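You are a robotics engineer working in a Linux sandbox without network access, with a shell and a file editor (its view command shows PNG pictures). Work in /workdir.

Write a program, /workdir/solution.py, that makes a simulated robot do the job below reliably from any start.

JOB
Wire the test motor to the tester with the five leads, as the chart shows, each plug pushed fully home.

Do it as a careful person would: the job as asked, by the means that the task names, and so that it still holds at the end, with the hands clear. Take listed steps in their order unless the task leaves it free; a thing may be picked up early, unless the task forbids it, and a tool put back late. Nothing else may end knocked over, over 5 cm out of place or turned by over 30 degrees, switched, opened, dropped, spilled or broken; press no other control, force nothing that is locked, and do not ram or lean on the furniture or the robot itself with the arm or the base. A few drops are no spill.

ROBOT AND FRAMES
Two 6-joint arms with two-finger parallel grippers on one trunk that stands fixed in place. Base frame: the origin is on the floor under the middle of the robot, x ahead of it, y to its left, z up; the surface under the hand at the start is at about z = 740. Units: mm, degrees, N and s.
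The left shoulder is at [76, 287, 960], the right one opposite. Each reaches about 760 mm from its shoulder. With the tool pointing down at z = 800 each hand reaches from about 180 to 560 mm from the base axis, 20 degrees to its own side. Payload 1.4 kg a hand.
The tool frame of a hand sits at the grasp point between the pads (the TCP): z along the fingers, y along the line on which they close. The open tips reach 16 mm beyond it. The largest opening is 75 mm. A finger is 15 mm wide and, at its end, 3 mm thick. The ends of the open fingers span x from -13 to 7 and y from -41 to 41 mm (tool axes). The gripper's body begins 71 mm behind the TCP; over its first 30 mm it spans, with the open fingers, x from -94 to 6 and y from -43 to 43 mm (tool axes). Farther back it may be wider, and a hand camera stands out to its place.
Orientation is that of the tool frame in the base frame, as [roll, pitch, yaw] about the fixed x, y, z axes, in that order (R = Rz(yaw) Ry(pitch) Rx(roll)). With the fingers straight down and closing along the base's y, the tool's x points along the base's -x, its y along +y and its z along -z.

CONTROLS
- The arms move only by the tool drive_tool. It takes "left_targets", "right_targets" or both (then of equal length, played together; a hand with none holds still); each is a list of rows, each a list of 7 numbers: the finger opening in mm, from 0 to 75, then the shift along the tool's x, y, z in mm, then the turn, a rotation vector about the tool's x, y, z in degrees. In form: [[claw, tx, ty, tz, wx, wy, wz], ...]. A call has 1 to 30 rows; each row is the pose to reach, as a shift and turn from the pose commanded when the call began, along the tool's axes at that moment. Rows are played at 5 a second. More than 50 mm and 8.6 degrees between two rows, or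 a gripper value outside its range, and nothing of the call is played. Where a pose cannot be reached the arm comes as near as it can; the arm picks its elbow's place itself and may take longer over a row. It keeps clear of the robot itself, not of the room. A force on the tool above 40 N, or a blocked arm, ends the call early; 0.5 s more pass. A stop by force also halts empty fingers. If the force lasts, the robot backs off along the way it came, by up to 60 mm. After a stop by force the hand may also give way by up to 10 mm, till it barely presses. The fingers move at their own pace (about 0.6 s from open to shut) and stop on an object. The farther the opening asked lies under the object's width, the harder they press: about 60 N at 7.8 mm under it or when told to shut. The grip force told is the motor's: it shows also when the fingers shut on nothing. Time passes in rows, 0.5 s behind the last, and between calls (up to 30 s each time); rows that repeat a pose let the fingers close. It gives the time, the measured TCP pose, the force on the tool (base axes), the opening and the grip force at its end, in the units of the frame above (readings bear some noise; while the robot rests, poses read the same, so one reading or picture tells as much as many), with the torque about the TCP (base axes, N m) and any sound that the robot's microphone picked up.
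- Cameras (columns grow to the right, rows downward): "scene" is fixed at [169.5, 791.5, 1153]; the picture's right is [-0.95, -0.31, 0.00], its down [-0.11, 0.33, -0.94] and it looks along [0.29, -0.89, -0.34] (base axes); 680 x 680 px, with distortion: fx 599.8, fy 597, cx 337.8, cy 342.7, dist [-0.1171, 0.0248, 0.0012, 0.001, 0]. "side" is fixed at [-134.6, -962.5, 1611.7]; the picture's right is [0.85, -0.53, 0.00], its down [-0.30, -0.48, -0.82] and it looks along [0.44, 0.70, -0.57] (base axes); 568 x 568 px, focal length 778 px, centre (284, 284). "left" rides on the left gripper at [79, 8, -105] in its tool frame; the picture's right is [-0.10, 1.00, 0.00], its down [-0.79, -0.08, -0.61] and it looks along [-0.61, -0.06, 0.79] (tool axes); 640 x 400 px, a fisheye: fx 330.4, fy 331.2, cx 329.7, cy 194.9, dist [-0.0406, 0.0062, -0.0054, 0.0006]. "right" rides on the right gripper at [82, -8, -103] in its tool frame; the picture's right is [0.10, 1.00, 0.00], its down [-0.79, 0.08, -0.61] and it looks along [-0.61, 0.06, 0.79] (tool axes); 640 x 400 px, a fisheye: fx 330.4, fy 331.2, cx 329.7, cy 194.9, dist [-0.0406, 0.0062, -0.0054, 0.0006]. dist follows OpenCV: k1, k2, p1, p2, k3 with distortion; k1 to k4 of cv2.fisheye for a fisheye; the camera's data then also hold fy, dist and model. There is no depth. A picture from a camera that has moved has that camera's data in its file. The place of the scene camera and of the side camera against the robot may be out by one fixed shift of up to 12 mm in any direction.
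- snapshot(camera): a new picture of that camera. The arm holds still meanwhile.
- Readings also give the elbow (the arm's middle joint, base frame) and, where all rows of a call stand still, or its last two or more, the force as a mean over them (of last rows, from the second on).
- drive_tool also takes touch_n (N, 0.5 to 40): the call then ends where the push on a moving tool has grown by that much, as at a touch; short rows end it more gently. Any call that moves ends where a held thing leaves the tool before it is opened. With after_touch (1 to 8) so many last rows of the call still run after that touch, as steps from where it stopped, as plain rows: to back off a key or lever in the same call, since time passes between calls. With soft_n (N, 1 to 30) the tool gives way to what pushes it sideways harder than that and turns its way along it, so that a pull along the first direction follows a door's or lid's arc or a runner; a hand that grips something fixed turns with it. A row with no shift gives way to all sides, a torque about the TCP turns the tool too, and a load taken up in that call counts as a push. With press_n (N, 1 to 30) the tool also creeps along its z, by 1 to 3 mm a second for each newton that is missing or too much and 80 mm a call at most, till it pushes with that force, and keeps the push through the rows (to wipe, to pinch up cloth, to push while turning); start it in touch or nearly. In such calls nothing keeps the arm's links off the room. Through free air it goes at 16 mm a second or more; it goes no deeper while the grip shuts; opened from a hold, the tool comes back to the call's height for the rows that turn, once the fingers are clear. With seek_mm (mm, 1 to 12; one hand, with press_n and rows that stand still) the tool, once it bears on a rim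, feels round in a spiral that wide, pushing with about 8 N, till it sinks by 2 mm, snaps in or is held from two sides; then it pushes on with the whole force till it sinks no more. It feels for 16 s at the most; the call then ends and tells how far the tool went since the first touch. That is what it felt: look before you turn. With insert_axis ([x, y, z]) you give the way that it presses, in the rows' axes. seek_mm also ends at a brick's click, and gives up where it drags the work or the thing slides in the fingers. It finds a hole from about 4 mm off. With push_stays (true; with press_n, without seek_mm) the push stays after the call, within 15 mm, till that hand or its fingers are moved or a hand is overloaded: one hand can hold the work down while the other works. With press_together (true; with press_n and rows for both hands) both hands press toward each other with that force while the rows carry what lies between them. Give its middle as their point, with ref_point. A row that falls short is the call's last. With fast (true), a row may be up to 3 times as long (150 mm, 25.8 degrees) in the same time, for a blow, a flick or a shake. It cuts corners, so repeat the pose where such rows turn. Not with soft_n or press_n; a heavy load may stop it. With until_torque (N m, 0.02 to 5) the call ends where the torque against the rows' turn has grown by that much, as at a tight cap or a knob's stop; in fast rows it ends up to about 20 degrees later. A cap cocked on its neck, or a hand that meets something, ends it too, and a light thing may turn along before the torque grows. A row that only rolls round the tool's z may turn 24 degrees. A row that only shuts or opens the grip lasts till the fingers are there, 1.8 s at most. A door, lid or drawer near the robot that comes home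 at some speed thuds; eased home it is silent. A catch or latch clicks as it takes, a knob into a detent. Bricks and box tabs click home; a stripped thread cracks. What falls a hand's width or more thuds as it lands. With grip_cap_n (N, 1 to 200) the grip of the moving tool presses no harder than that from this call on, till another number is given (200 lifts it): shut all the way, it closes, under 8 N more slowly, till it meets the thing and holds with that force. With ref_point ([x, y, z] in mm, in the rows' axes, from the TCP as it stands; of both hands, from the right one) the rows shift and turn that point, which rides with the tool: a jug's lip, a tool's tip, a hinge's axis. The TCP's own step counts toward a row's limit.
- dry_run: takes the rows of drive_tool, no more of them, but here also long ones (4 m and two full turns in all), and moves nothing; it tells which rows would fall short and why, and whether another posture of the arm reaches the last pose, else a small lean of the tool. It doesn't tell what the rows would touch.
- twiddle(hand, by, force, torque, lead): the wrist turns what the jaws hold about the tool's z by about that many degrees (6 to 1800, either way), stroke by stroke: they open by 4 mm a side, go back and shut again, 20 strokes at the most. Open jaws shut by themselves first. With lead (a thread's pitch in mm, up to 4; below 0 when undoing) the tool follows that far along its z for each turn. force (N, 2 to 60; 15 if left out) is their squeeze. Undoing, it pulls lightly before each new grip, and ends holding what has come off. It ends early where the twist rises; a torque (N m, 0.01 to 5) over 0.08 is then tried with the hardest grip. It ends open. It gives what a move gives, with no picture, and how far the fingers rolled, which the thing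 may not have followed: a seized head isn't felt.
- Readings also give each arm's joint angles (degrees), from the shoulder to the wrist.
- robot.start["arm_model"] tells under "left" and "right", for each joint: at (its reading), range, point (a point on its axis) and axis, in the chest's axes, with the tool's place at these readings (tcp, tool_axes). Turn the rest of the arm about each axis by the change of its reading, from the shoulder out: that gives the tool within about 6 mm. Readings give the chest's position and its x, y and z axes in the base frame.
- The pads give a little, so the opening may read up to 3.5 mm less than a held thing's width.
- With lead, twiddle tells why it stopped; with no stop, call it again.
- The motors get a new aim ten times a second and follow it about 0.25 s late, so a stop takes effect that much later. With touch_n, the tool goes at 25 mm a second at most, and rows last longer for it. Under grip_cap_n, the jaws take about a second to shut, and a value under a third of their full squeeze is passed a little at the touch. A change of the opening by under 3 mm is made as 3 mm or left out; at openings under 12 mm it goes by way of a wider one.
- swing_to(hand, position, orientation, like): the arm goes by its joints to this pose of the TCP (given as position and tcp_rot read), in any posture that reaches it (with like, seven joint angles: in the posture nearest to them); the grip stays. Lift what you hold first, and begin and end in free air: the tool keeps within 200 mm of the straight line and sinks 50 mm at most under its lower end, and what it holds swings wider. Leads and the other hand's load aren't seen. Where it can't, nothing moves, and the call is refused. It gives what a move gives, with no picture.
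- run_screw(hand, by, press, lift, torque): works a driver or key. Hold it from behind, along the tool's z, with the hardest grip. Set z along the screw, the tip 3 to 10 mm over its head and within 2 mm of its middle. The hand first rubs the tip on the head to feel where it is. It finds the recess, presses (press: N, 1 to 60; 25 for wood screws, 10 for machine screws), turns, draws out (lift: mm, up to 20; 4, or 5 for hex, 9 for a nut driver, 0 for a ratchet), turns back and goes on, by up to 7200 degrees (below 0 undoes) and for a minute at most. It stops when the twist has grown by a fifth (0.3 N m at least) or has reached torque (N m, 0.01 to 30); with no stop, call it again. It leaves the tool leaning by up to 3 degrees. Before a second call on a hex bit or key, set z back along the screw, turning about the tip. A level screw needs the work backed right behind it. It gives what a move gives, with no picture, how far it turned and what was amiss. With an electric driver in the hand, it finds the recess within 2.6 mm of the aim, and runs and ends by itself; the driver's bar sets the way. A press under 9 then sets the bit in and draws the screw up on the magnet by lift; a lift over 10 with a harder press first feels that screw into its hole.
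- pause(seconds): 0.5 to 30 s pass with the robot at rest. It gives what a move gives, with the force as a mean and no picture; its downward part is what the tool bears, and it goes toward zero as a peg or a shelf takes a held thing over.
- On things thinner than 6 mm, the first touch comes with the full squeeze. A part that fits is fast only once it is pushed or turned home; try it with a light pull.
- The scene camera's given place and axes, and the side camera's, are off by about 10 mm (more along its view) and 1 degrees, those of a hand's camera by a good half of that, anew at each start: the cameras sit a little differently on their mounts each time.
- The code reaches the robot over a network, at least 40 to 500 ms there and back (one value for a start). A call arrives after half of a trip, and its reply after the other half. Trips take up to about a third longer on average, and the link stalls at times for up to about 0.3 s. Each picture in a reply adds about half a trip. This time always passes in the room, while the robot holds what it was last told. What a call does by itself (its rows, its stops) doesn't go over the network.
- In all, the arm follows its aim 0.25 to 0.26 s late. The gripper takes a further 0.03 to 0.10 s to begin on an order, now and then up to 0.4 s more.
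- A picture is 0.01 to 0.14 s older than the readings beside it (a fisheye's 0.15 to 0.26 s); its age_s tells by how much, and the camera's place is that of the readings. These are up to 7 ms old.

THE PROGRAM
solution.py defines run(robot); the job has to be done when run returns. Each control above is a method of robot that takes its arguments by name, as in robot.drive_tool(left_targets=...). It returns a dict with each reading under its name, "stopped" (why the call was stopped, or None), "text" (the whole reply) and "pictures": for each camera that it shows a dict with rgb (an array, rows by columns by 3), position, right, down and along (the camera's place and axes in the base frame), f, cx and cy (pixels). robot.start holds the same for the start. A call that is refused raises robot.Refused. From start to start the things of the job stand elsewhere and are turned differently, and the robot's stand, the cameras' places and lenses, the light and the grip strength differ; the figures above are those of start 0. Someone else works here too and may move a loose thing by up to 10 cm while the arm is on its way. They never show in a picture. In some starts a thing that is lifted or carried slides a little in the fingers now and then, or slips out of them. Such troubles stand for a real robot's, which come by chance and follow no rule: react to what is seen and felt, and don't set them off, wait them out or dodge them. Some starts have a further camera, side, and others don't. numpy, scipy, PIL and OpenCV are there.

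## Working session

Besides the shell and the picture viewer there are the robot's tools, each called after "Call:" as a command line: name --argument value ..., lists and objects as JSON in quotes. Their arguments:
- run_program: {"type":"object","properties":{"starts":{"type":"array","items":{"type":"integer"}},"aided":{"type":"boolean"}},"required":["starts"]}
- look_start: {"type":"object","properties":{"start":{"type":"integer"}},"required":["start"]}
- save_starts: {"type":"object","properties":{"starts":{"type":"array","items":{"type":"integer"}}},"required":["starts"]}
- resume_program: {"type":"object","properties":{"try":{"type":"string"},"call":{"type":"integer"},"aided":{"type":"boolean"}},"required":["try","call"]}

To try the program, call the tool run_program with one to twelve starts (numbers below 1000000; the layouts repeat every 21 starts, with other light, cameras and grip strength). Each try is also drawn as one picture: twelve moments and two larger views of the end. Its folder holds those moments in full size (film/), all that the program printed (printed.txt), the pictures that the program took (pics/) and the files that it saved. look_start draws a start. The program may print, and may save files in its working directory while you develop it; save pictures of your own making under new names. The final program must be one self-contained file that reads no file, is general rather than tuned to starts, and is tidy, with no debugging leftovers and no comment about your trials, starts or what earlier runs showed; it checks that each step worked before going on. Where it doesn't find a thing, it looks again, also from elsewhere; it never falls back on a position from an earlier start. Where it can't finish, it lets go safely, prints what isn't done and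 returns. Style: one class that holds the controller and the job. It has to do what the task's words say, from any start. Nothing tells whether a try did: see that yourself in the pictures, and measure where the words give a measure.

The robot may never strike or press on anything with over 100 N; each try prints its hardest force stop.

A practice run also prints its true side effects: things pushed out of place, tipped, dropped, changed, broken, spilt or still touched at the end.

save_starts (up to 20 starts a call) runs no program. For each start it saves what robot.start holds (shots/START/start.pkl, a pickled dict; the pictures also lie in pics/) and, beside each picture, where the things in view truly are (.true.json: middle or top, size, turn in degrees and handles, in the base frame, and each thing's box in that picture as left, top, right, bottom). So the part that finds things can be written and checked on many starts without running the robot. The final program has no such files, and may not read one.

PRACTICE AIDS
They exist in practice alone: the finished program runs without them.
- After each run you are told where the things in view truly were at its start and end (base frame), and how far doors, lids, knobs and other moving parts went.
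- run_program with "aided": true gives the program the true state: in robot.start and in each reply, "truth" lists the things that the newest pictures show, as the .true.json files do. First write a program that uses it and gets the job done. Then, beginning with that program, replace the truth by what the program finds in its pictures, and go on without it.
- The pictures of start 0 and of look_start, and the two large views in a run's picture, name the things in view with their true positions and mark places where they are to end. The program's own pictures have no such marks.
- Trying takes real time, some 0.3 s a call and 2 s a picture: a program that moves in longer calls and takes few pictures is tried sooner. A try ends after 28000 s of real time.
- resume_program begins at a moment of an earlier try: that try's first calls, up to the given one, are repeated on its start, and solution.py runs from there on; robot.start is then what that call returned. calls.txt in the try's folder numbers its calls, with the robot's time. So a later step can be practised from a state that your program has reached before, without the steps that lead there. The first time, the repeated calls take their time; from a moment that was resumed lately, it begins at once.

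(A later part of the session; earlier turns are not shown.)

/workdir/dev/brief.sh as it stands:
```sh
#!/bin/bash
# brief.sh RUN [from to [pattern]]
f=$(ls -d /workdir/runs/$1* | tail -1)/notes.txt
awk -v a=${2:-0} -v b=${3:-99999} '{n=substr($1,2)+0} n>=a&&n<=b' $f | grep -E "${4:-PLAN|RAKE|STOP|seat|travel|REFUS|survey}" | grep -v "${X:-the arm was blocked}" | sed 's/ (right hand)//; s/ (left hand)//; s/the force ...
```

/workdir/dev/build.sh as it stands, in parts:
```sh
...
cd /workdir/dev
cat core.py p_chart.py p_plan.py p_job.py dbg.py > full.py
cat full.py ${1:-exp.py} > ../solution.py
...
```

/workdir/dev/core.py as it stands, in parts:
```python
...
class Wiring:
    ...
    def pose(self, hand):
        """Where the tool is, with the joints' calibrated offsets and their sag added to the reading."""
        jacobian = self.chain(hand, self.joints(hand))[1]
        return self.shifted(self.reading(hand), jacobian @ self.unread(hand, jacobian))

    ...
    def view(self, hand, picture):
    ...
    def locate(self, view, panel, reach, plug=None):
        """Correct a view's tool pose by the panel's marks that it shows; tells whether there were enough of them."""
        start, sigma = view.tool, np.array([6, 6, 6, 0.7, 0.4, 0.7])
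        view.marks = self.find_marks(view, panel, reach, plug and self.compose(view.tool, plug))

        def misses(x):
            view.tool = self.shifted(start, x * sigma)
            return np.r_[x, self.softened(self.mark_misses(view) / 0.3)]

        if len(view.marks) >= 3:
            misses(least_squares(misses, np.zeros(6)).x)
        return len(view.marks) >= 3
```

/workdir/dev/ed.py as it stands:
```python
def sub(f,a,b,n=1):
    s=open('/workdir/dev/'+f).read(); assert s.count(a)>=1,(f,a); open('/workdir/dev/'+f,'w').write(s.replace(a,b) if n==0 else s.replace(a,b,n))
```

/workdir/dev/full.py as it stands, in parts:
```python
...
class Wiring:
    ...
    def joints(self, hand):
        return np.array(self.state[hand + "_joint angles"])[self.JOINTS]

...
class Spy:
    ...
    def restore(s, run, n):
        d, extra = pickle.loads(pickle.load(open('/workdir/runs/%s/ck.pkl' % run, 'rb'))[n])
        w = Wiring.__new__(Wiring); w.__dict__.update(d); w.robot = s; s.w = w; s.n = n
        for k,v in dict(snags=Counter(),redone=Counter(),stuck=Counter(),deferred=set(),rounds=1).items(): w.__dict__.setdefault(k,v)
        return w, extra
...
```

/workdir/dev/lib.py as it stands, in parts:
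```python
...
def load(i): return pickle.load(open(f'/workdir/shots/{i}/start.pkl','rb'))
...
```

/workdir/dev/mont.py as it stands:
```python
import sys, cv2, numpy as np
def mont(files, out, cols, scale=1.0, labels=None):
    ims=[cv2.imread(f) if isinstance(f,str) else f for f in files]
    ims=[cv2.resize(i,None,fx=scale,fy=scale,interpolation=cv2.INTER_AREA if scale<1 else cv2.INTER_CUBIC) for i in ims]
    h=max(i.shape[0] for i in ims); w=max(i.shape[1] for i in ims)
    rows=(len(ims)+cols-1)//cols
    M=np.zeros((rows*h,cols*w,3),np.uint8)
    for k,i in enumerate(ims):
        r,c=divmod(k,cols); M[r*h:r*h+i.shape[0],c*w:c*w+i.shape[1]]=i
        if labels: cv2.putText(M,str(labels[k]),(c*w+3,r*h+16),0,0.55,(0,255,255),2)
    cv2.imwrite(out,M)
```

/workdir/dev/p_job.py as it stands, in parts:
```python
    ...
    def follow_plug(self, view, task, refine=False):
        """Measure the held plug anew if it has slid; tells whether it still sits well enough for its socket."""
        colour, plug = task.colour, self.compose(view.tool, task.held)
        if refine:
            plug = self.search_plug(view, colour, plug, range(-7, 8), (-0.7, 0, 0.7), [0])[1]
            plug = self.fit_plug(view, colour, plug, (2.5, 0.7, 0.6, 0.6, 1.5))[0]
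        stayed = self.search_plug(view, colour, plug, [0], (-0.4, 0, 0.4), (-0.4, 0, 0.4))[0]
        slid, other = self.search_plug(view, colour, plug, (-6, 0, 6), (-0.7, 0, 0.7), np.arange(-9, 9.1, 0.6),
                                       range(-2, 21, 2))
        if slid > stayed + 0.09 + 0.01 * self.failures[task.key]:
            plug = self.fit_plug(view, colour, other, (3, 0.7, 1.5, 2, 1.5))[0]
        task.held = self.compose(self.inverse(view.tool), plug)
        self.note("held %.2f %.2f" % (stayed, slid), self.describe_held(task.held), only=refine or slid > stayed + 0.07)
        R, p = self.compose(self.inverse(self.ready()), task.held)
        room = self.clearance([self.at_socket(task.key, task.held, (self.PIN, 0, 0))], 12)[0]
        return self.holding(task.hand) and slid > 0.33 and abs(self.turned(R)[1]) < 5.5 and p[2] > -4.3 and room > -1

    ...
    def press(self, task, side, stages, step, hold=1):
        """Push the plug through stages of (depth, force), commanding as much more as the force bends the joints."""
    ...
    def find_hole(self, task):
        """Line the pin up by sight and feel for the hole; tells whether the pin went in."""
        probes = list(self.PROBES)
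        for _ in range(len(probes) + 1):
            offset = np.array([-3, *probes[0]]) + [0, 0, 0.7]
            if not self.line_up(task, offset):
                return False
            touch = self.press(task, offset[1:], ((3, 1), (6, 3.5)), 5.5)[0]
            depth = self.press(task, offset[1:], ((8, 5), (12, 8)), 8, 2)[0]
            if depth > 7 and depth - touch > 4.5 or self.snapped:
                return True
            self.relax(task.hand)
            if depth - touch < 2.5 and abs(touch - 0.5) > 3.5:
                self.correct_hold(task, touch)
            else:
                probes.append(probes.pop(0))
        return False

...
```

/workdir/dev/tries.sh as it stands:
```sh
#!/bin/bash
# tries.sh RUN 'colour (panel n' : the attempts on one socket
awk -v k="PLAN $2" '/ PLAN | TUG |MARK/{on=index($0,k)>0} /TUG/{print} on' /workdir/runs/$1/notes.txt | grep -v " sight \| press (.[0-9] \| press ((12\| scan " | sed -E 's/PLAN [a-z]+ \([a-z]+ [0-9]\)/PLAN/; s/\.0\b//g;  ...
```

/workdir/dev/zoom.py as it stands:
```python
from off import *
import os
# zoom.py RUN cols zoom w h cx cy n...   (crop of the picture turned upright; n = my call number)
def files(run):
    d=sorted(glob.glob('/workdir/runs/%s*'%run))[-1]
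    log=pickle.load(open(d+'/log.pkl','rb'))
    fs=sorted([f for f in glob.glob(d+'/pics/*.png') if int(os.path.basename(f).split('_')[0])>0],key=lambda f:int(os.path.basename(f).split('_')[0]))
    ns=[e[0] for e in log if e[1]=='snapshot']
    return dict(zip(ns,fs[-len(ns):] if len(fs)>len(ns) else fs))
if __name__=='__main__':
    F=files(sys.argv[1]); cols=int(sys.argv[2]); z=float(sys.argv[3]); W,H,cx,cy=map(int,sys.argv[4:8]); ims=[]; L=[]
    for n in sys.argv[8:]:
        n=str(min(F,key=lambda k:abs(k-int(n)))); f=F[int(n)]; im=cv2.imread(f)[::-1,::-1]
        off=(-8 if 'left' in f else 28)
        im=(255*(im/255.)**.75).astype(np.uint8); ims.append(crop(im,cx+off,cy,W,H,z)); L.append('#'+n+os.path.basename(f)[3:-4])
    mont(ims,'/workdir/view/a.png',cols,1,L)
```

```bash
cd /workdir/dev; python3 - <<'E'
from ed import sub
sub('core.py','''        start, sigma = view.tool, np.array([6, 6, 6, 0.7, 0.4, 0.7])
''','''        start, sigma = self.pose(view.hand), np.array([8, 8, 8, 1, 0.25, 1.2])
''')
sub('core.py','''        """Correct a view's tool pose by the panel's marks that it shows; tells whether there were enough of them."""
''','''        """Correct a view's tool pose by the panel's marks that it shows; tells whether there were enough of them.

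        A level row of marks says little about the pitch, so that stays close to what the arm reads."""
''')
sub('p_job.py','''        if slid > stayed + 0.09 + 0.01 * self.failures[task.key]:''','''        if slid > stayed + (0.07 if self.failures[task.key] % 3 < 2 else 0.12):''')
sub('p_job.py','''            depth = self.press(task, offset[1:], ((8, 5), (12, 8)), 8, 2)[0]
''','''            depth = self.press(task, offset[1:], ((8, 5), (12, 8)), 8, 2)[0] if touch > 1 else touch
''')
sub('p_job.py','''only=refine or slid > stayed + 0.07)''','''only=refine or slid > stayed + 0.04)''')
E
grep -E "survey|PLAN|TUG" ../runs/042_start170/notes.txt | cut -c1-150 | grep -n "" | grep "blue\|survey"; W=120 ./tries.sh 042_start170 'blue (tester' | head -70
```

```text
1:#20 survey [9 10 10 10 10 10 8 9 8 8] [0.1 0.1 0.1 0.3 0.2 0.2 0.6 0.2 0.3 0.2] (([438.6 -10.8]) (0.6)) (([ 441. -282.6]) (0.6)) 184.5
2:#36 PLAN blue (tester 1) left {-90.0 -33.0 0.0 0.0 0.0 1.0 44.0 17.2 2.8} (([248.6 0.8 746.5]) (93.47278828050857)) False
3:#64 PLAN blue (tester 1) left {-90.0 -33.0 0.0 0.0 0.0 1.0 44.0 24.2 2.1} (([248.6 5.2 746.5]) (92.83150094296789)) False
4:#96 PLAN blue (tester 1) left {-90.0 -33.0 0.0 0.0 0.0 1.0 44.0 22.9 7.3} (([248.6 3.7 746.5]) (91.27607323463552)) False
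5:#124 PLAN blue (motor 0) right {90.0 -27.0 0.0 0.0 0.0 1.0 44.0 9.1 8.3} (([ 308.6 -425.6 746.5]) (-75.49852065784172)) False
14:#401 PLAN blue (motor 0) right {0.0 41.0 0.0 0.0 -8.7 0.0 23.0 1.3 20.9} None False
17:#584 TUG blue [176.9 109.8 746.7] None
18:#654 TUG blue [176.5 110.9 746.4] None
19:#690 TUG blue [177.1 110.5 746.7] None
20:#748 TUG blue [176.8 110. 746.9] None
21:#818 TUG blue [177.2 110.3 746.7] None
22:#854 TUG blue [177. 110.2 746.7] None
#36 PLAN left {-90 -33 0 0 0 1 44 17.2 2.8} (([248.6 0.8 746.5]) (93.47278828050857)) False
#40 spot 0.73 0.92 95 (182 102 745 y93 p-0.2) T(179 103 746 t90) 0
#43 down 1.5 (-1.6 -0.1 5.6)
#44 gap 28.6 [17.3 0. 5.8] [ 0. 41.]
#47 STOP left row 15 (left hand): the arm was blocked (forearm on something outside)
#50 down 4.5 (-0.6 1.4 6.3)
#64 PLAN left {-90 -33 0 0 0 1 44 24.2 2.1} (([248.6 5.2 746.5]) (92.83150094296789)) False
#68 spot 0.73 0.95 94 (180 105 745 y93 p-0.2) T(177 107 746 t90) 0
#73 down -4.5 (-3.7 -0.4 2.7)
#74 gap 29.1 [15.4 0. 9.8] [ 0. 85.]
#77 STOP left row 15 (left hand): the arm was blocked
#81 down 1.5 (-0.4 -1.2 3.6)
#96 PLAN left {-90 -33 0 0 0 1 44 22.9 7.3} (([248.6 3.7 746.5]) (91.27607323463552)) False
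#100 spot 0.73 0.90 94 (185 104 746 y92 p-0.2) T(183 105 747 t90) 0
#103 down 1.5 (-2. 0.1 5.6)
#104 gap 28.8 [17.3 0. 6.4] [180. 80.6]
#107 STOP left row 10 (left hand): the arm was blocked
#110 down 4.5 (-0.3 0.9 6.)
#584 TUG blue [176.9 109.8 746.7] None
#654 TUG blue [176.5 110.9 746.4] None
#690 TUG blue [177.1 110.5 746.7] None
#748 TUG blue [176.8 110. 746.9] None
#818 TUG blue [177.2 110.3 746.7] None
#854 TUG blue [177. 110.2 746.7] None
```

```bash
cd /workdir/dev; W=190 ./brief.sh 042_start170 30 124 '.' | grep -v scan; grep -n "" ../runs/042_start170/calls.txt | sed -n 44,56p | cut -c1-200; python3 zoom.py 042_start170 3 0.8 640 400 320 200 40 46 68 76 100 106; cat p_plan.py
```

```text
#36 PLAN blue (tester 1) left {-90 -33 0 0 0 1 44 17.2 2.8} (([248.6 0.8 746.5]) (93.47278828050857)) False
#40 spot 0.73 0.92 95 (182 102 745 y93 p-0.2) T(179 103 746 t90) 0
#43 down 1.5 [-1.6 -0.1 5.6 0.1 0.8 0.1] [-1 0.9 4.8]
#44 gap 28.6 [17.3 0. 5.8] [ 0. 41.]
#50 down 4.5 [-0.6 1.4 6.3 0.6 0.8 0. ] [-0.7 0.7 2.8]
#52 MARK left
#64 PLAN blue (tester 1) left {-90 -33 0 0 0 1 44 24.2 2.1} (([248.6 5.2 746.5]) (92.83150094296789)) False
#68 spot 0.73 0.95 94 (180 105 745 y93 p-0.2) T(177 107 746 t90) 0
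#73 down -4.5 [-3.7 -0.4 2.7 -0.1 1.2 0.5] [-1.5 0.4 5.7]
#74 gap 29.1 [15.4 0. 9.8] [ 0. 85.]
#81 down 1.5 [-0.4 -1.2 3.6 -0. 0. 0.1] [-0.2 0.8 4]
#83 MARK left
#96 PLAN blue (tester 1) left {-90 -33 0 0 0 1 44 22.9 7.3} (([248.6 3.7 746.5]) (91.27607323463552)) False
#100 spot 0.73 0.90 94 (185 104 746 y92 p-0.2) T(183 105 747 t90) 0
#103 down 1.5 [-2. 0.1 5.6 0.1 0.7 0.1] [0.5 1.1 2.8]
#104 gap 28.8 [17.3 0. 6.4] [180. 80.6]
#110 down 4.5 [-0.3 0.9 6. 0.3 0.2 0.1] [-0.4 0.2 2.8]
#112 MARK left
#124 PLAN blue (motor 0) right {90 -27 0 0 0 1 44 9.1 8.3} (([ 308.6 -425.6 746.5]) (-75.49852065784172)) False
44:44 68.0 s drive_tool
45:45 70.2 s drive_tool
46:46 70.3 s snapshot
47:47 73.8 s drive_tool
48:48 77.7 s drive_tool
49:49 80.1 s drive_tool
50:50 81.5 s drive_tool
51:51 82.9 s drive_tool
52:52 84.9 s drive_tool
53:53 88.2 s drive_tool
54:54 88.3 s snapshot
55:55 90.2 s drive_tool
56:56 90.3 s snapshot

    # ------------------------------------------------------------------ planning

    def hull(self, gap):
        """Points on the hand, in tool axes, and the room that each of them needs."""
        finger = [((6.5, 3, 16), (-4.5, 3, 16), -2), ((-13, 3, 9), (-94, 16, -58), -1),
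                  ((-17, 4, 5.5), (-90, 15, -54.5), -1), ((6.5, 6, -2), (6.5, 8, -13), 0),
                  ((6.5, 12, -24), (6.5, 25, -55), 3), ((6.5, 25, -55), (-70, 20, -58), 0)]
        body = [((6, 43, -71), (-80, 43, -71), 6), ((-94, 43, -71), (-94, 0, -71), 0),
                ((6, 43, -101), (-94, 43, -101), 6), ((6, 43, -71), (6, 0, -71), 6),
                ((-44, 0, -120), (-44, 0, -220), 42)]
        camera = [((20, 8, -108), (55, 8, -108), 14), ((79, 8, -105), (79, 0, -105), 22)]
        edges = [(np.add(a, [0, gap / 2, 0]), np.add(b, [0, gap / 2, 0]), room) for a, b, room in finger]
        rows = np.vstack([np.linspace([*a, room], [*b, room], int(np.linalg.norm(np.subtract(a, b)) / 14) + 2)
                          for a, b, room in edges + body + camera])
        rows = np.vstack([rows, rows * [1, -1, 1, 1]])
        return rows[:, :3], rows[:, 3]

    def front(self):
        return min((pose[1][0] for pose in self.panels.values()), default=np.inf)

    def middle(self):
        """The y halfway between the two panels."""
        return np.mean([pose[1][1] for pose in self.panels.values()])

    def panel_boxes(self):
        return [(pose, low, high) for panel, pose in self.panels.items() for low, high in self.BOXES[panel]]

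    def obstacles(self):
        """Boxes that the hands keep out of, as (pose, low corner, high corner)."""
        stand = [((np.eye(3), np.zeros(3)), (-300, -600, low), (self.stand_edge + more, 600, 857))
                 for low, more in ((782, -8), (810, 3))]
        plugs = [((self.panels[key[0]][0], self.socket(*key)), (-48, -8, -45), (0, 8, 8)) for key in self.filled]
        return stand + self.panel_boxes() + plugs

    @staticmethod
    def distance(points, boxes):
        """From each point to the nearest box; negative inside one."""
        beyond = np.array([np.maximum(low - (points - p) @ R, (points - p) @ R - high) for (R, p), low, high in boxes])
        return (np.linalg.norm(np.maximum(beyond, 0), axis=-1) + np.minimum(beyond.max(axis=-1), 0)).min(axis=0)

    def clearance(self, poses, gap, held=None):
        """For each tool pose, the room left beyond what the hand and a held plug need."""
        points, room = self.hull(gap)
        if held:
            points = np.vstack([points, held[1] + np.outer([-15, 0, 15, 27], held[0][:, 0])])
            room = np.r_[room, 7, 7, 7, 6]
        world = np.array([points @ R.T + p for R, p in poses])
        height = np.where(points[:, 2] < -20, world[..., 2] - self.TABLE, np.inf)
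        return (np.minimum(height, self.distance(world, self.obstacles())) - room).min(axis=1)

    def levelled(self, plug):
        """A plug's pose if it lay flat on the bench."""
        return self.frame(self.heading(plug)), plug[1] - self.HALF * abs(plug[0][2, 0]) * self.UP

    def grasp(self, swivel, tilt, roll=0, slide=0, along=0):
        """A way to take a plug: the hand's turns, and the fingers' place across and along the plug."""
        endwise, skew = 70 < abs(swivel) < 110, np.radians(abs((swivel + 90) % 180 - 90))
        gap = 44 if endwise else 2 * self.RADIUS / np.cos(skew) + 13 * np.tan(skew) + 10
        awkward = 7 + 18 * np.cos(skew) + 0.2 * max(0, tilt - 10) if endwise else 0.6 * (gap - 23)
        return SimpleNamespace(swivel=swivel, tilt=tilt, roll=roll, slide=slide, along=along, endwise=endwise, gap=gap,
                               cost=awkward + 0.5 * abs(roll) + abs(slide) + 0.05 * abs(tilt - 15))

    def grasp_pose(self, plug, grasp):
        """Tool pose with a lying plug between the pads, and the tips on the bench or, endwise, on pin and sleeve."""
        tilt, plug = grasp.tilt + self.slope(plug) * np.cos(np.radians(grasp.swivel)), self.levelled(plug)
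        R = self.tool(self.heading(plug) + grasp.swivel, tilt, grasp.roll)
        corner = min(([x, y, 16] for x in (6.5, -4.5) for y in (9.5, -9.5)), key=R[2].dot)
        if grasp.endwise:
            return R, plug[1] + plug[0] @ [1, 0, 3] - R @ [corner[0], 0, 16]
        pad = np.array([1, grasp.slide, (R[2] @ corner + self.RADIUS - R[2, 0] - R[2, 1] * grasp.slide) / R[2, 2]])
        return R, plug[1] + grasp.along * plug[0][:, 0] - R @ pad

    def hover(self, pose, gap):
        """The pose above a grasp, set off from the panels or the stand if they are close."""
        options = [(pose[0], pose[1] + [aside, 0, self.HOVER]) for aside in (0, -22, 25)]
        return options[np.argmax(np.minimum(self.clearance(options, gap), 14))]

    def crowding(self, colour, pose, gap):
        """How much of the other leads lies where the fingers come down."""
        R, p = pose
        others = np.vstack([points for name, points in self.clutter.items() if name != colour])
        tip = p + R @ [1, 0, 13]
        offsets = (others - tip) @ self.frame(self.heading((R[:, [1, 0, 2]], p)))
        ahead, height = offsets[:, 1], others[:, 2] - self.TABLE - 3
        return np.sum((np.abs(offsets[:, 0]) < gap / 2 + 5) & (np.abs(ahead) < 9 + height))

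    def grasps(self, colour, plug, direct):
        """Ways to take a plug, best first; a direct one holds it ready for its socket."""
        if direct:
            choices = itertools.product((0, 12, -12, 24, -24), [self.TILT], [0], [0], [self.BEHIND])
        else:
            swivels = [flip + skew for flip in (0, 180) for skew in (0, 25, -25, 50, -50)]
            tilts = self.TILT, 15, -10, -25
            choices = [*itertools.product(swivels, tilts, (0, 12, -12, 18, -18, 24, -24), (0, 5, -5), [0]),
                       *itertools.product(swivels, tilts, [0], [0], (8, -8)),
                       *itertools.product((90, -90, 75, -75, 105, -105), (46, 30, 10, -20, -27, -33), [0], [0], [0])]
        options = list(itertools.starmap(self.grasp, choices))
        for grasp in options:
            pose = self.grasp_pose(plug, grasp)
            grasp.room = self.clearance([pose, self.raised(pose, 17)], grasp.gap).min()
            grasp.cost += (0.2 * abs(grasp.along) * (not direct) + 1.5 * max(0, 8 - grasp.room)
                           + 0.4 * self.crowding(colour, pose, grasp.gap) + self.bad_luck(pose))
        return sorted((grasp for grasp in options if grasp.room > 0), key=lambda grasp: grasp.cost)

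    def bad_luck(self, pose):
        """What it costs that grasps like this one have failed."""
        return sum(7 * np.exp(-np.sum((self.twist(pose, failed) / [15, 15, 15, 30, 30, 30]) ** 2))
                   for failed in self.missed)

    def raised(self, pose, height):
        return pose[0], pose[1] + height * self.UP

    def margin(self, hand, *poses):
        """Degrees left to the nearest joint limit over some true poses."""
        least = 90.0
        for pose in poses:
            least = min(least, self.solve(hand, pose)[1])
            if least < 0:
                break
        return least

    def ready(self):
        """A plug's pose in the tool frame after a direct grasp."""
        F = self.tool(0, self.TILT).T
        return F, self.FINGERTIP + F @ [10.5, 0, 5.5]

    def at_socket(self, key, held, offset):
        """Tool pose that puts a held plug's tip at an offset from a socket's mouth."""
        R = self.panels[key[0]][0]
        middle = self.socket(*key) + R @ np.subtract(offset, [self.HALF + self.PIN, 0, 0])
        return self.compose((R, middle), self.inverse(held))

    def socket_margin(self, hand, key):
        return self.margin(hand, *(self.at_socket(key, self.ready(), (depth, 0, 0)) for depth in (25, -25)))

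    def grasp_margin(self, hand, plug, grasp):
        pose = self.grasp_pose(plug, grasp)
        return self.margin(hand, pose, self.hover(pose, grasp.gap))

    def direct_plan(self, colour, plug, key):
        """The hand and grasp that can take a plug straight to a socket, or None."""
        plans, grasps = [], self.grasps(colour, plug, True)
        for hand in self.HANDS:
            spare = self.socket_margin(hand, key)
            for grasp in grasps if spare > 14 else []:
                margin = self.grasp_margin(hand, plug, grasp)
                if margin > 4:
                    cramped = 0.5 * max(0, 30 - spare) + 0.5 * max(0, 10 - margin)
                    cost = grasp.cost + cramped + 2 * self.setbacks[hand, key]
                    plans.append(SimpleNamespace(hand=hand, grasp=grasp, spot=None, cost=cost))
                    break
        return min(plans, key=lambda plan: plan.cost, default=None)

    def in_front(self, plug, key, length=165, width=42):
        """Whether a lead that hangs from a socket would come down on a plug."""
        depth, aside, _ = (self.socket(*key) - plug[1]) @ self.panels[key[0]][0]
        return depth < length and abs(aside) < width

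    def ranked_spots(self, job, spots):
        """Of poses on the bench, each with a cost, those fit for a job's plug: the near and uncluttered ones first."""
        clutter = np.vstack([points[:, :2] for name, points in self.clutter.items() if name != job.colour])
        ranked, sockets = [], [key for keys in self.chart.values() for key in keys if key != job.key]
        for cost, (R, p) in spots:
            within = max(245, self.front() - self.BRINK) < p[0] < self.front() - 55
            if within and all(np.linalg.norm(p - other[1]) > 50 for other in job.others):
                room = cdist(clutter, p[:2] + np.outer([-15, 0, 15], R[:2, 0])).min(initial=30)
                covered = sum(self.in_front((R, p), key) * (16 if key in job.rivals else 4) for key in sockets)
                ranked.append((cost + 0.1 * np.linalg.norm(p - job.plug[1]) + max(0, 22 - room) + covered, (R, p)))
        return [spot for _, spot in sorted(ranked, key=lambda entry: entry[0])]

    def can_lay(self, hand, spot, grasp):
        room = self.clearance([self.grasp_pose(spot, grasp)], grasp.gap)[0]
        return room > 5 and self.grasp_margin(hand, spot, grasp) > 3

    def spot_aside(self, job, plan):
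        """Where to lay a job's plug so that it lies clear of a lead that it has picked up, without straining that."""
        R, p = self.levelled(job.plug)
        spots = [(0, (R, p + reach * self.frame(bearing)[:, 0])) for reach in (35, 55) for bearing in range(0, 360, 30)]
        fit = (spot for spot in self.ranked_spots(job, spots) if self.can_lay(plan.hand, spot, plan.grasp))
        return next(fit, job.plug)

    def free_spots(self, job):
        """Poses on the bench, nearest first, from which a job's plug could be taken straight to its socket
        even if its cable springs back."""
        colour, plug, key, spots = job.colour, job.plug, job.key, []
        inward = -np.sign(plug[1][1] - self.middle())
        for depth, dy, turn in itertools.product(range(70, 230, 20), (0, 30, -30, 60, -60, 100, -100, -140),
                                                 (0, 30, 60, 90)):
            yaw = self.heading(plug) * (1 - turn / max(abs(self.heading(plug)), turn + 1))
            place = np.array([self.front() - depth, plug[1][1] + inward * dy, self.LYING_Z])
            spots.append((0.05 * max(0, -dy) + 0.1 * turn, (self.frame(yaw), place)))
        rated, spring = [], self.frame(np.sign(self.heading(plug)) * min(10 + 12 * self.shifted_ends[key], 40))
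        for spot in self.ranked_spots(job, spots):
            plan = self.direct_plan(colour, spot, key)
            easy = plan and plan.cost < 7 + 2 * self.setbacks[plan.hand, key]
            if easy and self.direct_plan(colour, (spot[0] @ spring, spot[1]), key):
                yield spot
            elif plan:
                rated.append((plan.cost, spot))
        yield from (spot for cost, spot in sorted(rated, key=lambda entry: entry[0]) if cost < 16)

    def shift_plan(self, job):
        """The hand, grasp and free spot for laying a plug where it can be taken directly, or None."""
        takes = ((hand, grasp) for grasp in self.grasps(job.colour, job.plug, False) for hand in self.HANDS
                 if self.grasp_margin(hand, job.plug, grasp) > 6)
        takes = list(itertools.islice(takes, 16))
        spots = list(itertools.islice(self.free_spots(job), 8 if takes else 0))
        for (hand, grasp), spot in itertools.product(takes, spots):
            if self.can_lay(hand, spot, grasp):
                return SimpleNamespace(hand=hand, grasp=grasp, spot=spot, cost=grasp.cost)
        return None
```

View /workdir/view/a.png

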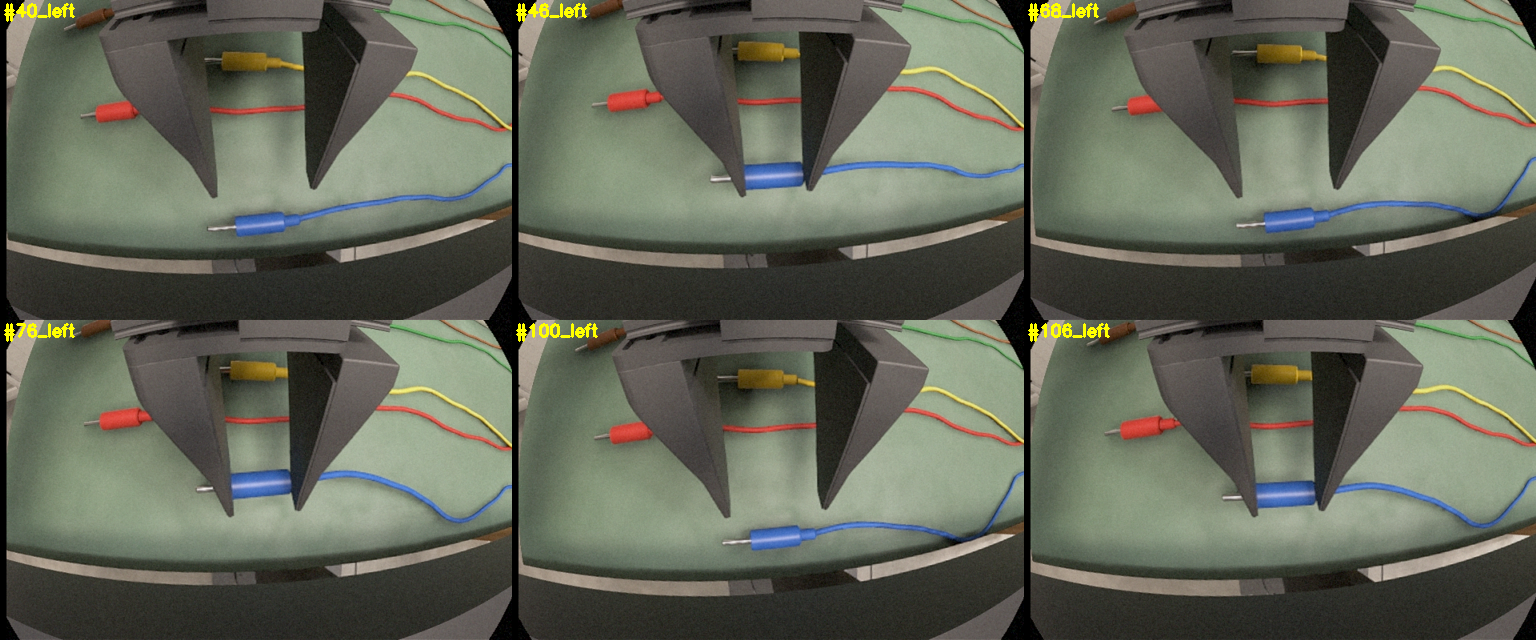

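```bash
cd /workdir/dev; sed -n '/def chain/,/def look/p' core.py | sed -n 1,5p; awk '/def solve/,/def grip\(/' core.py | head -170; grep -n "SAG\|STAND_EDGE" core.py; grep -h "forearm\|upper arm\|elbow" ../runs/0[34]*/notes.txt | sed -E 's/.*(\([a-z ]+ on [a-z ]+\)).*/\1/' | sort | uniq -c
```

```text
    def chain(self, hand, q):
        """Tool pose and Jacobian (per degree) at the joint angles q."""
        model = self.model[hand]
        R, t, points, axes = np.eye(3), np.array(self.state["chest position"]), [], []
        for angle, j in zip(q, self.JOINTS):
    def solve(self, hand, pose):
        """Joint angles for a pose, and the degrees left to the nearest joint limit."""
        low, high = np.array(self.model[hand]["range"])[self.JOINTS].T
        side = 1 if hand == "left" else -1
        bearing = np.degrees(np.arctan2(300 - side * pose[1][1], pose[1][0] - 60))
        q = np.array([bearing, 35.0, 105.0, 35.0, 90.0, 0.0])
        weight = np.array([1, 1, 1, 3, 3, 3.0])
        for _ in range(30):
            reached, jacobian = self.chain(hand, q)
            error, jacobian = self.twist(reached, pose) * weight, jacobian * weight[:, None]
            if np.linalg.norm(error) < 0.3:
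                return q, min(np.min(q - low), np.min(high - q), q[2] - 18)
            step = np.linalg.solve(jacobian.T @ jacobian + 0.02 * np.eye(6), jacobian.T @ error)
            q += step * min(1, 30 / np.abs(step).max())
        return q, -90.0

    def reading(self, hand):
        R = Rotation.from_euler("xyz", self.state[hand + "_tcp_rot"], degrees=True).as_matrix()
        return R, np.array(self.state[hand + "_position"], float)

    def pose(self, hand):
        """Where the tool is, with the joints' calibrated offsets and their sag added to the reading."""
        jacobian = self.chain(hand, self.joints(hand))[1]
        return self.shifted(self.reading(hand), jacobian @ self.unread(hand, jacobian))

    def unread(self, hand, jacobian):
        """How much farther each joint is turned than it reads."""
        return self.offsets[hand] - self.SAG * (jacobian[2] + 5)

    # ------------------------------------------------------------------ pictures

    def look(self, hand):
        return self.view(hand, self.robot.snapshot(camera=hand)["pictures"][hand])

    def view(self, hand, picture):
        rgb = cv2.GaussianBlur(picture["rgb"].astype(np.float32), (0, 0), 0.7) * self.gain[hand]
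        view = SimpleNamespace(hand=hand, rgb=rgb.astype(np.float32), tool=self.pose(hand),
                               reading=self.reading(hand), jacobian=self.chain(hand, self.joints(hand))[1],
                               gap=self.state[hand + "_finger_gap"], dist=picture["dist"], marks={},
                               focal=np.array([picture["f"], picture["fy"]]),
                               centre=np.array([picture["cx"], picture["cy"]]))
        view.grey = np.log(view.rgb.mean(axis=2) + 12)
        return view

    def mended(self, view):
        """The view with the yellow painted back where sunlight has burnt a plug out to white."""
        rgb = view.rgb
        glare = cv2.morphologyEx(np.uint8(rgb[..., :2].min(axis=2) > 218), cv2.MORPH_OPEN, np.ones((5, 5)))
        _, blobs, stats, _ = cv2.connectedComponentsWithStats(glare)
        area, fringe = stats[:, cv2.CC_STAT_AREA], cv2.dilate(self.mask(rgb, "yellow"), np.ones((9, 9)))
        rgb[((np.bincount(blobs.ravel(), fringe.ravel()) > 0.2 * area) & (area < 3500))[blobs], 2] = 100
        return view

    def camera(self, view):
        (R, p), (Rc, pc) = view.tool, self.mount[view.hand]
        return R @ Rc, p + R @ pc

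    @staticmethod
    def bend(view, angle):
        return 1 + sum(k * angle ** (2 * n + 2) for n, k in enumerate(view.dist))

    def project(self, view, points):
        R, p = self.camera(view)
        local = (points - p) @ R
        off = np.hypot(local[..., :1], local[..., 1:2]) + 1e-9
        angle = np.minimum(np.arctan2(off, local[..., 2:]), 1.5)
        return view.centre + view.focal * local[..., :2] / off * angle * self.bend(view, angle)

    def rays(self, view, pixels):
        flat = (pixels - view.centre) / view.focal
        off = angle = np.linalg.norm(flat, axis=-1, keepdims=True) + 1e-9
        for _ in range(6):
            angle = off / self.bend(view, angle)
        return np.concatenate([flat / off * np.sin(angle), np.cos(angle)], axis=-1) @ self.camera(view)[0].T

    def on_level(self, view, pixels, z):
        origin, rays = self.camera(view)[1], self.rays(view, pixels)
        return origin + rays * (z - origin[2]) / np.minimum(rays[..., 2:], -0.02)

    @staticmethod
    def sample(image, pixels, outside=0.0):
        grid = pixels.reshape(-1, pixels.shape[-2], 2).astype(np.float32)
        values = cv2.remap(image, grid, None, cv2.INTER_LINEAR, borderValue=[outside] * 4)
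        return values.reshape(pixels.shape[:-1] + image.shape[2:])

    def balance(self, view):
        """Set a camera's colour gains so that the bench, found first by place and then by hue, shows its own colour."""

        def gains(colours):
            seen = np.median(colours, axis=0)
            return np.float32(self.BENCH_RGB / seen * seen.sum() / self.BENCH_RGB.sum())

        ahead = itertools.product(range(290, 421, 5), range(-300, 301, 5), [self.TABLE])
        pixels = self.project(view, np.array(list(ahead)))
        rough = gains(self.sample(view.rgb, pixels)[self.sample(self.past_hand(view), pixels) > 0.99])
        hue, saturation, value = cv2.split(cv2.cvtColor(view.rgb * rough, cv2.COLOR_RGB2HSV))
        bench = (hue > 70) & (hue < 170) & (saturation > 0.12) & (value > 60) & (value < 220)
        self.gain[view.hand] = gains(view.rgb[bench])
        view.rgb *= self.gain[view.hand]

    def mask(self, rgb, colour):
        low, high, least, _ = self.COLOURS[colour]
        hue, saturation, value = cv2.split(cv2.cvtColor(rgb, cv2.COLOR_RGB2HSV))
        found = ((hue - low) % 360 < high - low) & (saturation > least) & (value * saturation > 17)
        return found.astype(np.float32)

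    def edges(self, image, pixels, normals, reach):
        """Along each normal: where the image falls (or its colour changes) most steeply, and by how much per pixel."""
        steps = np.arange(-reach - 1.5, reach + 1.6, 0.5)
        profile = self.sample(image, pixels[:, None] + normals[:, None] * steps[:, None], np.nan)
        fall = np.nan_to_num(profile[:, :-2] - profile[:, 2:])
        fall = fall if image.ndim == 2 else np.linalg.norm(fall, axis=2)
        steps = steps[1:-1]
        liking = np.exp(-0.5 * (steps / (reach + 0.5)) ** 2)
        peak = 2 + np.argmax((fall * liking)[:, 2:-2], axis=1)
        window = peak[:, None] + np.arange(-2, 3)
        near = np.take_along_axis(fall, window, axis=1)
        weight = np.maximum(near - 0.6 * near[:, 2:3], 0) + 1e-9
        return (weight * steps[window]).sum(axis=1) / weight.sum(axis=1), near[:, 2]

    def fit(self, view, outline, sigma, reaches):
        """Adjust a model until its outline lies on the picture's edges.

        outline(x) gives a function from parameters to 3D points, and per point: a point just
        outside the outline, a step along it, the image to search and the least fall that counts.
        Returns the parameters and which points found their edge."""
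        x = np.zeros(len(sigma))
        for reach in reaches:
            place, beyond, along, image, least = outline(x)
            points = place(x)
            pixels = self.project(view, points)
            normals = self.unit(self.project(view, points + along) - pixels)[:, ::-1] * [1, -1]
            normals *= np.sign(np.sum((self.project(view, beyond) - pixels) * normals, axis=1))[:, None]
            shift, fall = self.edges(image, pixels, normals, reach)
            seen = fall > (least(pixels + normals * shift[:, None], normals) if callable(least) else least)
            slopes = np.array([np.sum((self.project(view, place(x + 0.01 * s * e)) - pixels) * normals, axis=1)
                               for s, e in zip(sigma, np.eye(len(x)))]).T * 100
            step = np.zeros(len(x))
            for _ in range(6):
                miss = shift - slopes @ step
                weight = seen / (1 + (miss / (0.3 * reach)) ** 2)
                step = np.linalg.solve((slopes.T * weight) @ slopes + np.eye(len(x)),
                                       (slopes.T * weight) @ shift - x / sigma)
            x = x + step * sigma
        return x, seen & (np.abs(miss) < 1.0)

    # ------------------------------------------------------------------ fingers

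    def calibrate_mount(self, view):
        """Correct the camera's place on the hand from the outline of the open fingers."""
        R, p = view.tool
        lines = [((6.5, 3, 14), (6.5, 8, -13), (0, 1, 0)), ((6.5, 8, -13), (6.5, 17, -35), (0, 1, 0)),
                 ((-6.3, 0, 14), (-35, 0, -19), (0, -1, 0)), ((6.5, 0.5, 16), (6.5, 2.5, 16), (0, 0, 1))]
        points, beyond, along = [], [], []
        for side in (1, -1):
            for (a, b, out), count in zip(lines, (14, 10, 18, 5)):
                line = np.linspace(a, b, count) + [0, view.gap / 2, 0]
                points.append(line * [1, side, 1])
                beyond.append((line + out) * [1, side, 1])
                along.append(np.tile(np.subtract(b, a) * [1, side, 1] * 0.02, (count, 1)))
        points, beyond, along = (np.vstack(v) @ R.T for v in (points, beyond, along))
        Rc = self.camera(view)[0]
        span = np.arange(-16, 16.1, 1.0)
        shifts = np.stack(np.meshgrid(span, span, span[::4]), axis=-1).reshape(-1, 1, 3) @ Rc.T
        outward = beyond - points
        contrast = [self.sample(view.grey, self.project(view, p + shifts + points + outward * s)) for s in (1, -1)]
        start = p + shifts[np.argmax(np.clip(contrast[0] - contrast[1], -0.2, 0.5).sum(axis=1)), 0]
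        x, found = self.fit(view, lambda x: (lambda y: start + y + points, start + x + beyond, along, -view.grey, 0.05),
                            np.full(3, 5.0), (4, 3, 2, 2))
        if found.mean() > 0.55:
25:    SAG = np.array([0, 0.15, 0, 0, 0, 0])  # degrees that the shoulder sags per 57 mm of the hand's leverage
29:    STAND_EDGE = 178.0
68:        self.wording, self.biases, self.stand_edge, self.snapped = defaultdict(list), {}, self.STAND_EDGE, False
170:        return self.offsets[hand] - self.SAG * (jacobian[2] + 5)
679:        self.stand_edge = self.STAND_EDGE + np.mean([view.tool[1][0] - view.reading[1][0] for view in views])
      3 (forearm on something outside)
```

```bash
cd /workdir/dev; awk '/def drive\(/,/def face\(/' core.py | head -135; python3 - <<'E'
import pickle,numpy as np
np.set_printoptions(precision=1,suppress=True,linewidth=170)
log=pickle.load(open('../runs/042_start170/log.pkl','rb'))
for e in log:
    if e[0] in (45,47,48,77,107):
        r=e[3]; print(e[0],len(e[2].get('left_targets',[])),r['left_position'],r['left_tcp_rot'],r['left_joint angles'],r['left_elbow'],r['left_wrist_force'],r['right_position'],r['stopped'])
E
grep -l "forearm" ../runs/0[34]*/notes.txt; grep -n "BOXES" -A2 core.py | head
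```

```text
    def drive(self, hand, path, **options):
        """Play a list of commanded poses; tells whether the arm got through them."""
        for first in range(0, len(path), 30):
            part = path[first:first + 30]
            try:
                self.state = self.robot.drive_tool(**self.rows(hand, part), **options)
            except self.robot.Refused:
                self.note("REFUSED drive")
                return False
            self.aim[hand] = part[-1]
            self.snapped |= "snap" in str(self.state.get("heard"))
            if self.state["stopped"] or "out of reach" in self.state["text"]:
                self.note("STOP", hand, self.state["stopped"], [v for k, v in self.state.items() if "out of reach" in k])
                self.aim[hand] = self.reading(hand)
                return False
        return True

    def line(self, start, end, step=45.0):
        twist = self.twist(start, end)
        count = int(max(np.linalg.norm(twist[:3]) / step, np.linalg.norm(twist[3:]) / 8.0)) + 1
        return [self.shifted(start, twist * k / count) for k in range(1, count + 1)]

    def moved(self, hand, turns):
        """The pose that the hand would read with its joints turned from where they are."""
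        q = self.joints(hand)
        return self.shifted(self.reading(hand), self.twist(self.chain(hand, q)[0], self.chain(hand, q + turns)[0]))

    def turns(self, hand, pose):
        """The joint turns that lead from the hand's reading to a nearby pose."""
        turns = np.zeros(6)
        for _ in range(4):
            jacobian = self.chain(hand, self.joints(hand) + turns)[1]
            error = self.twist(self.moved(hand, turns), pose)
            step = np.linalg.solve(jacobian.T @ jacobian + 1e-4 * np.eye(6), jacobian.T @ error)
            turns += step * min(1, 15 / (np.abs(step).max() + 1e-9))
        return turns

    def turns_to(self, hand, pose):
        """The joint turns that take the tool to a nearby true pose."""
        return self.turns(hand, self.shifted(pose, -self.twist(self.reading(hand), self.pose(hand))))

    def glide(self, hand, end, step, **options):
        """Command a straight line and let the arm come to rest."""
        return self.drive(hand, self.line(self.aim[hand], end, step) + [end] * 2, **options)

    def ease(self, hand, pose, step=8.0, **options):
        """Go straight to a nearby true pose, commanding as much more as the joints' friction holds back."""
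        turns = self.turns_to(hand, pose)
        return self.glide(hand, self.moved(hand, turns + np.clip(turns / 0.3, -1, 1) * self.FRICTION), step, **options)

    def travel(self, hand, goal, held=None):
        """Swing the arm by its joints to a true pose, over whatever stands in the way."""
        if np.linalg.norm(self.twist(self.aim[hand], self.reading(hand)) / [12, 12, 12, 3, 3, 3]) > 1:
            self.realign(hand)
        start, gap = self.pose(hand), max(self.opening[hand], self.state[hand + "_finger_gap"])
        first, last = self.joints(hand), self.solve(hand, goal)[0]
        first = first + self.unread(hand, self.chain(hand, first)[1])
        needed, best = min(12, self.clearance([start, goal], gap, held).min() - 2), (-np.inf, None)
        far = np.linalg.norm((goal[1] - start[1])[:2]) > 40 or np.linalg.norm(self.twist(start, goal)[3:]) > 30
        for stops, height, back in itertools.product((2, 4), (0, 85, 120, 160, 200)[int(far):], (0, 35)):
            corners = [first]
            for share in np.linspace(0, 1, stops):
                R, p = self.shifted(start, share * self.twist(start, goal))
                rise = self.TABLE + height - (p + R @ self.FINGERTIP)[2]
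                q, margin = self.solve(hand, (R, p + [-back * (p[0] > self.front() - 100), 0, max(rise, 0)]))
                corners += [q] if margin > 2 and (rise > 0 or back or 0 < share < 1) else []
            path = self.joint_path(hand, corners + [last], 22 if held else 36)
            poses = [self.chain(hand, q)[0] for q in path]
            tips = [(p + R @ self.FINGERTIP)[2] - self.TABLE for R, p in poses]
            room = min(self.clearance(poses, gap, held).min(), needed + min(tips) + 3 - min(tips[0], tips[-1], 45))
            best = max(best, (room, path), key=lambda option: option[0])
            if room >= needed:
                break
        self.note("travel", hand, len(best[1]), "room %.0f need %.0f" % (best[0], needed), height, back, only=best[0] < needed)
        poses = [self.chain(hand, q - self.unread(hand, self.chain(hand, q)[1]))[0] for q in best[1]]
        lag, rows = self.twist(poses[0], self.aim[hand]), [self.aim[hand]]
        for share, pose in zip(np.linspace(1, 0, len(poses))[1:], poses[1:]):
            rows += self.line(rows[-1], self.shifted(pose, lag * share))
        return self.drive(hand, rows[1:] + rows[-1:] * 3)

    def joint_path(self, hand, corners, step):
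        path = corners[:1]
        for a, b in zip(corners, corners[1:]):
            twist = np.abs(self.chain(hand, (a + b) / 2)[1] @ (b - a))
            count = int(max(np.linalg.norm(twist[:3]) / step, np.linalg.norm(twist[3:]) / 6)) + 1
            path += list(np.linspace(a, b, count + 1)[1:])
        return path

    def grip(self, hand, opening):
        self.opening[hand] = opening
        self.drive(hand, [self.aim[hand]] * 3)

    def realign(self, hand):
        """Command the pose that the hand reads: relative moves let the commanded pose stray from the one on record."""
        pose, position, orientation = self.reading(hand), self.state[hand + "_position"], self.state[hand + "_tcp_rot"]
        with suppress(self.robot.Refused):
            self.state = self.robot.swing_to(hand=hand, position=list(position), orientation=list(orientation),
                                             like=list(self.state[hand + "_joint angles"]))
            self.aim[hand] = pose

    # ------------------------------------------------------------------ sockets

    def socket(self, panel, index):
        R, p = self.panels[panel]
        return p + R[:, 1] * self.PITCH * (2 - index)

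    def ring_template(self, panel, per_mm):
        half = int(round(10 * per_mm))
        radius = np.hypot(*np.mgrid[-half:half + 1, -half:half + 1]) / per_mm
        levels = (0.2, 1.0, 0.0) if panel == "tester" else (0.0, 0.55, 1.0)
        return np.interp(radius, (self.HOLE - 0.7, self.HOLE + 0.7, self.RING - 0.7, self.RING + 0.7),
                         (levels[0], levels[1], levels[1], levels[2])).astype(np.float32)

    def face(self, pose, width, height, per_mm):
45 8 [207.2, 100.3, 795.4] [-178.3, -34.0, -179.8] [35.1, 42.3, 0.0, 107.5, 58.2, 69.7, 30.7] [222.0, 185.8, 1154.9] [-0.4, -0.6, -1.6] [250.2, -479.7, 955.3] None
47 16 [251.4, 0.6, 812.2] [-178.3, -32.6, 179.6] [42.9, 55.8, 0.0, 74.3, 74.0, 67.3, 38.0] [234.9, 138.0, 1107.8] [0.0, -0.7, 0.3] [250.1, -479.6, 955.2] stopped in row 15 (left hand): the arm was blocked (forearm on something outside); the commanded pose is now the measured one
48 16 [207.6, 96.6, 799.9] [-178.3, -34.2, -179.2] [35.4, 41.9, 0.0, 106.9, 59.1, 69.2, 31.4] [220.2, 186.0, 1156.0] [0.0, -1.4, 0.7] [250.1, -479.6, 955.2] None
77 17 [249.2, 16.9, 816.3] [-178.6, -33.6, 179.4] [41.4, 53.9, 0.0, 77.9, 74.0, 67.7, 36.0] [234.9, 146.1, 1116.0] [0.7, -0.4, 0.1] [248.0, -479.7, 954.5] stopped in row 15 (left hand): the arm was blocked; the commanded pose is now the measured one
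107 12 [250.9, 3.9, 815.2] [-178.6, -33.1, 177.8] [43.0, 56.4, 0.0, 72.9, 76.0, 68.0, 36.2] [236.0, 136.0, 1106.2] [-0.4, -0.2, -0.1] [249.6, -479.6, 956.3] stopped in row 10 (left hand): the arm was blocked; the commanded pose is now the measured one
../runs/031_start44/notes.txt
../runs/033_start65/notes.txt
../runs/042_start170/notes.txt
42:    BOXES = {"tester": [((0, -125, -45), (200, 125, 75))],
43-             "motor": [((0, -115, -45), (200, 115, 40)), ((35, -90, -45), (200, 110, 95))]}
44-    SHUT = 4.0  # an opening that grips a plug fully but cannot clamp a lead
```

```bash
cd /workdir/dev; ls ../runs/042_start170/film; grep -h -B1 -A1 "forearm" ../runs/031_start44/notes.txt ../runs/033_start65/notes.txt | cut -c1-200; python3 - <<'E'
import pickle,numpy as np
from off import *
import full
w,_=restore('042_start170',0)
log={e[0]:e for e in pickle.load(open('../runs/042_start170/log.pkl','rb'))}
print(log[47][3]['text'][:900])
for n in (47,77,107):
    w.state=log[n][3]; q=w.joints('left')
    m=w.model['left']; 
    print(q, np.array(m['range']).tolist())
    print(np.round(log[n][2]['left_targets'][-1],1), log[n-2][3]['left_position'])
print({k:np.round(v,2).tolist() for k,v in m.items()})
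E
```

```text
00_0s.png
01_51s.png
02_88s.png
03_143s.png
04_228s.png
05_318s.png
06_496s.png
07_653s.png
08_805s.png
09_994s.png
10_1165s.png
11_1424s.png
#50 STOP left row 16 (left hand): the arm was blocked
#51 STOP left row 9 (left hand): the arm was blocked (forearm on something outside)
#52 down 4.5 [ 9.5 -5.7 35.8 -1.7 -2.4 0.2] [-1.5 1.4 2.8]
--
#50 STOP left row 16 (left hand): the arm was blocked
#51 STOP left row 9 (left hand): the arm was blocked (forearm on something outside)
#52 down 4.5 [12.1 -8.2 36.9 -2.5 -2.9 0.2] [-1.0 1.4 3.1]
time_s: 73.8
left_position: [251.4, 0.6, 812.2]
left_tcp_rot: [-178.3, -32.6, 179.6]
left_wrist_force: [0.0, -0.7, 0.3]
left_mean force: [-0.38, 0.07, 1.04]
left_torque: [0.0, 0.02, 0.02]
left_finger_gap: 28.6
left_grip_force: 45.6
left_joint angles: [42.9, 55.8, 0.0, 74.3, 74.0, 67.3, 38.0]
left_elbow: [234.9, 138.0, 1107.8]
right_position: [250.1, -479.6, 955.2]
right_tcp_rot: [-179.8, 5.7, -179.4]
right_wrist_force: [-0.7, -0.6, 0.0]
right_mean force: [0.73, -1.14, 0.48]
right_torque: [-0.01, -0.01, 0.02]
right_finger_gap: 75.0
right_grip_force: 0.1
right_joint angles: [-39.4, 1.0, 0.0, 108.5, 66.0, 86.5, -39.9]
right_elbow: [78.9, -316.1, 1224.1]
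left joints allow a turn about the tool's z of: [160.0, -80.0]
the left forearm leant on something, up to 25 N
chest position: [0.1, -0.0, 959.9]
chest axes: [[1.0, 0.0, 0.0], [0.0, 1.0, 0.0], [0.0, 0.0, 1.0]]
stops so far: 1
stopped in row 
[42.9 55.8 74.3 74.  67.3 38. ] [[-148.0, 173.0], [-88.0, 118.0], [0.0, 0.0], [2.0, 175.0], [-88.0, 88.0], [2.0, 178.0], [-118.0, 118.0]]
[  24.   -31.8 -100.4  -14.1    0.1    0.8   -0.7] [207.2, 100.3, 795.4]
[41.4 53.9 77.9 74.  67.7 36. ] [[-148.0, 173.0], [-88.0, 118.0], [0.0, 0.0], [2.0, 175.0], [-88.0, 88.0], [2.0, 178.0], [-118.0, 118.0]]
[  24.   -33.2 -100.2  -15.1   -0.4    0.8   -0. ] [206.0, 102.8, 796.6]
[43.  56.4 72.9 76.  68.  36.2] [[-148.0, 173.0], [-88.0, 118.0], [0.0, 0.0], [2.0, 175.0], [-88.0, 88.0], [2.0, 178.0], [-118.0, 118.0]]
[ 24.  -30.9 -99.4 -13.5  -0.3   0.8  -0.1] [210.1, 103.1, 795.2]Traceback (most recent call last):
  File "<stdin>", line 12, in <module>
    return _wrapfunc(a, 'round', decimals=decimals, out=out)
    return _wrapit(obj, method, *args, **kwds)
    result = getattr(arr, method)(*args, **kwds)
numpy._core._exceptions._UFuncOutputCastingError: Cannot cast ufunc 'multiply' output from dtype('float64') to dtype('bool') with casting rule 'same_kind'
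```

```bash
cd /workdir/dev; python3 - <<'E'
import cv2,numpy as np,pickle
ims=[cv2.imread('../runs/042_start170/film/'+f) for f in ('01_51s.png','02_88s.png')]
print([i.shape for i in ims]); cv2.imwrite('../view/a.png',np.hstack(ims))
from off import *
import full
w,_=restore('042_start170',0)
log={e[0]:e for e in pickle.load(open('../runs/042_start170/log.pkl','rb'))}
print(w.model['left'])
E
```

```text
[(400, 640, 3), (400, 640, 3)]
{'at': [0.35, 4.33, 0.0, 90.09, 85.32, 90.68, -0.48], 'range': [[-148.0, 173.0], [-88.0, 118.0], [0.0, 0.0], [2.0, 175.0], [-88.0, 88.0], [2.0, 178.0], [-118.0, 118.0]], 'point': [[60.0, 300.0, -40.9], [80.0, 299.9, 0.0], [80.0, 299.9, 0.0], [99.9, 299.7, 263.2], [348.8, 298.2, 304.2], [388.6, 298.0, 230.4], [349.3, 298.6, 194.9]], 'axis': [[0.0, 0.0, -1.0], [0.0062, 1.0, 0.0], [0.0, 0.0, 0.0], [0.0062, 1.0, 0.0], [0.0062, 1.0, 0.0], [1.0, -0.0062, 0.0046], [-0.0046, -0.0118, 0.9999]], 'slides': [False, False, False, False, False, False, False], 'tcp': [305.9, 300.8, 63.7], 'tool_axes': [[-0.9999, 0.0145, -0.0045], [0.0145, 0.9998, 0.0119], [0.0046, 0.0118, -0.9999]]}
```

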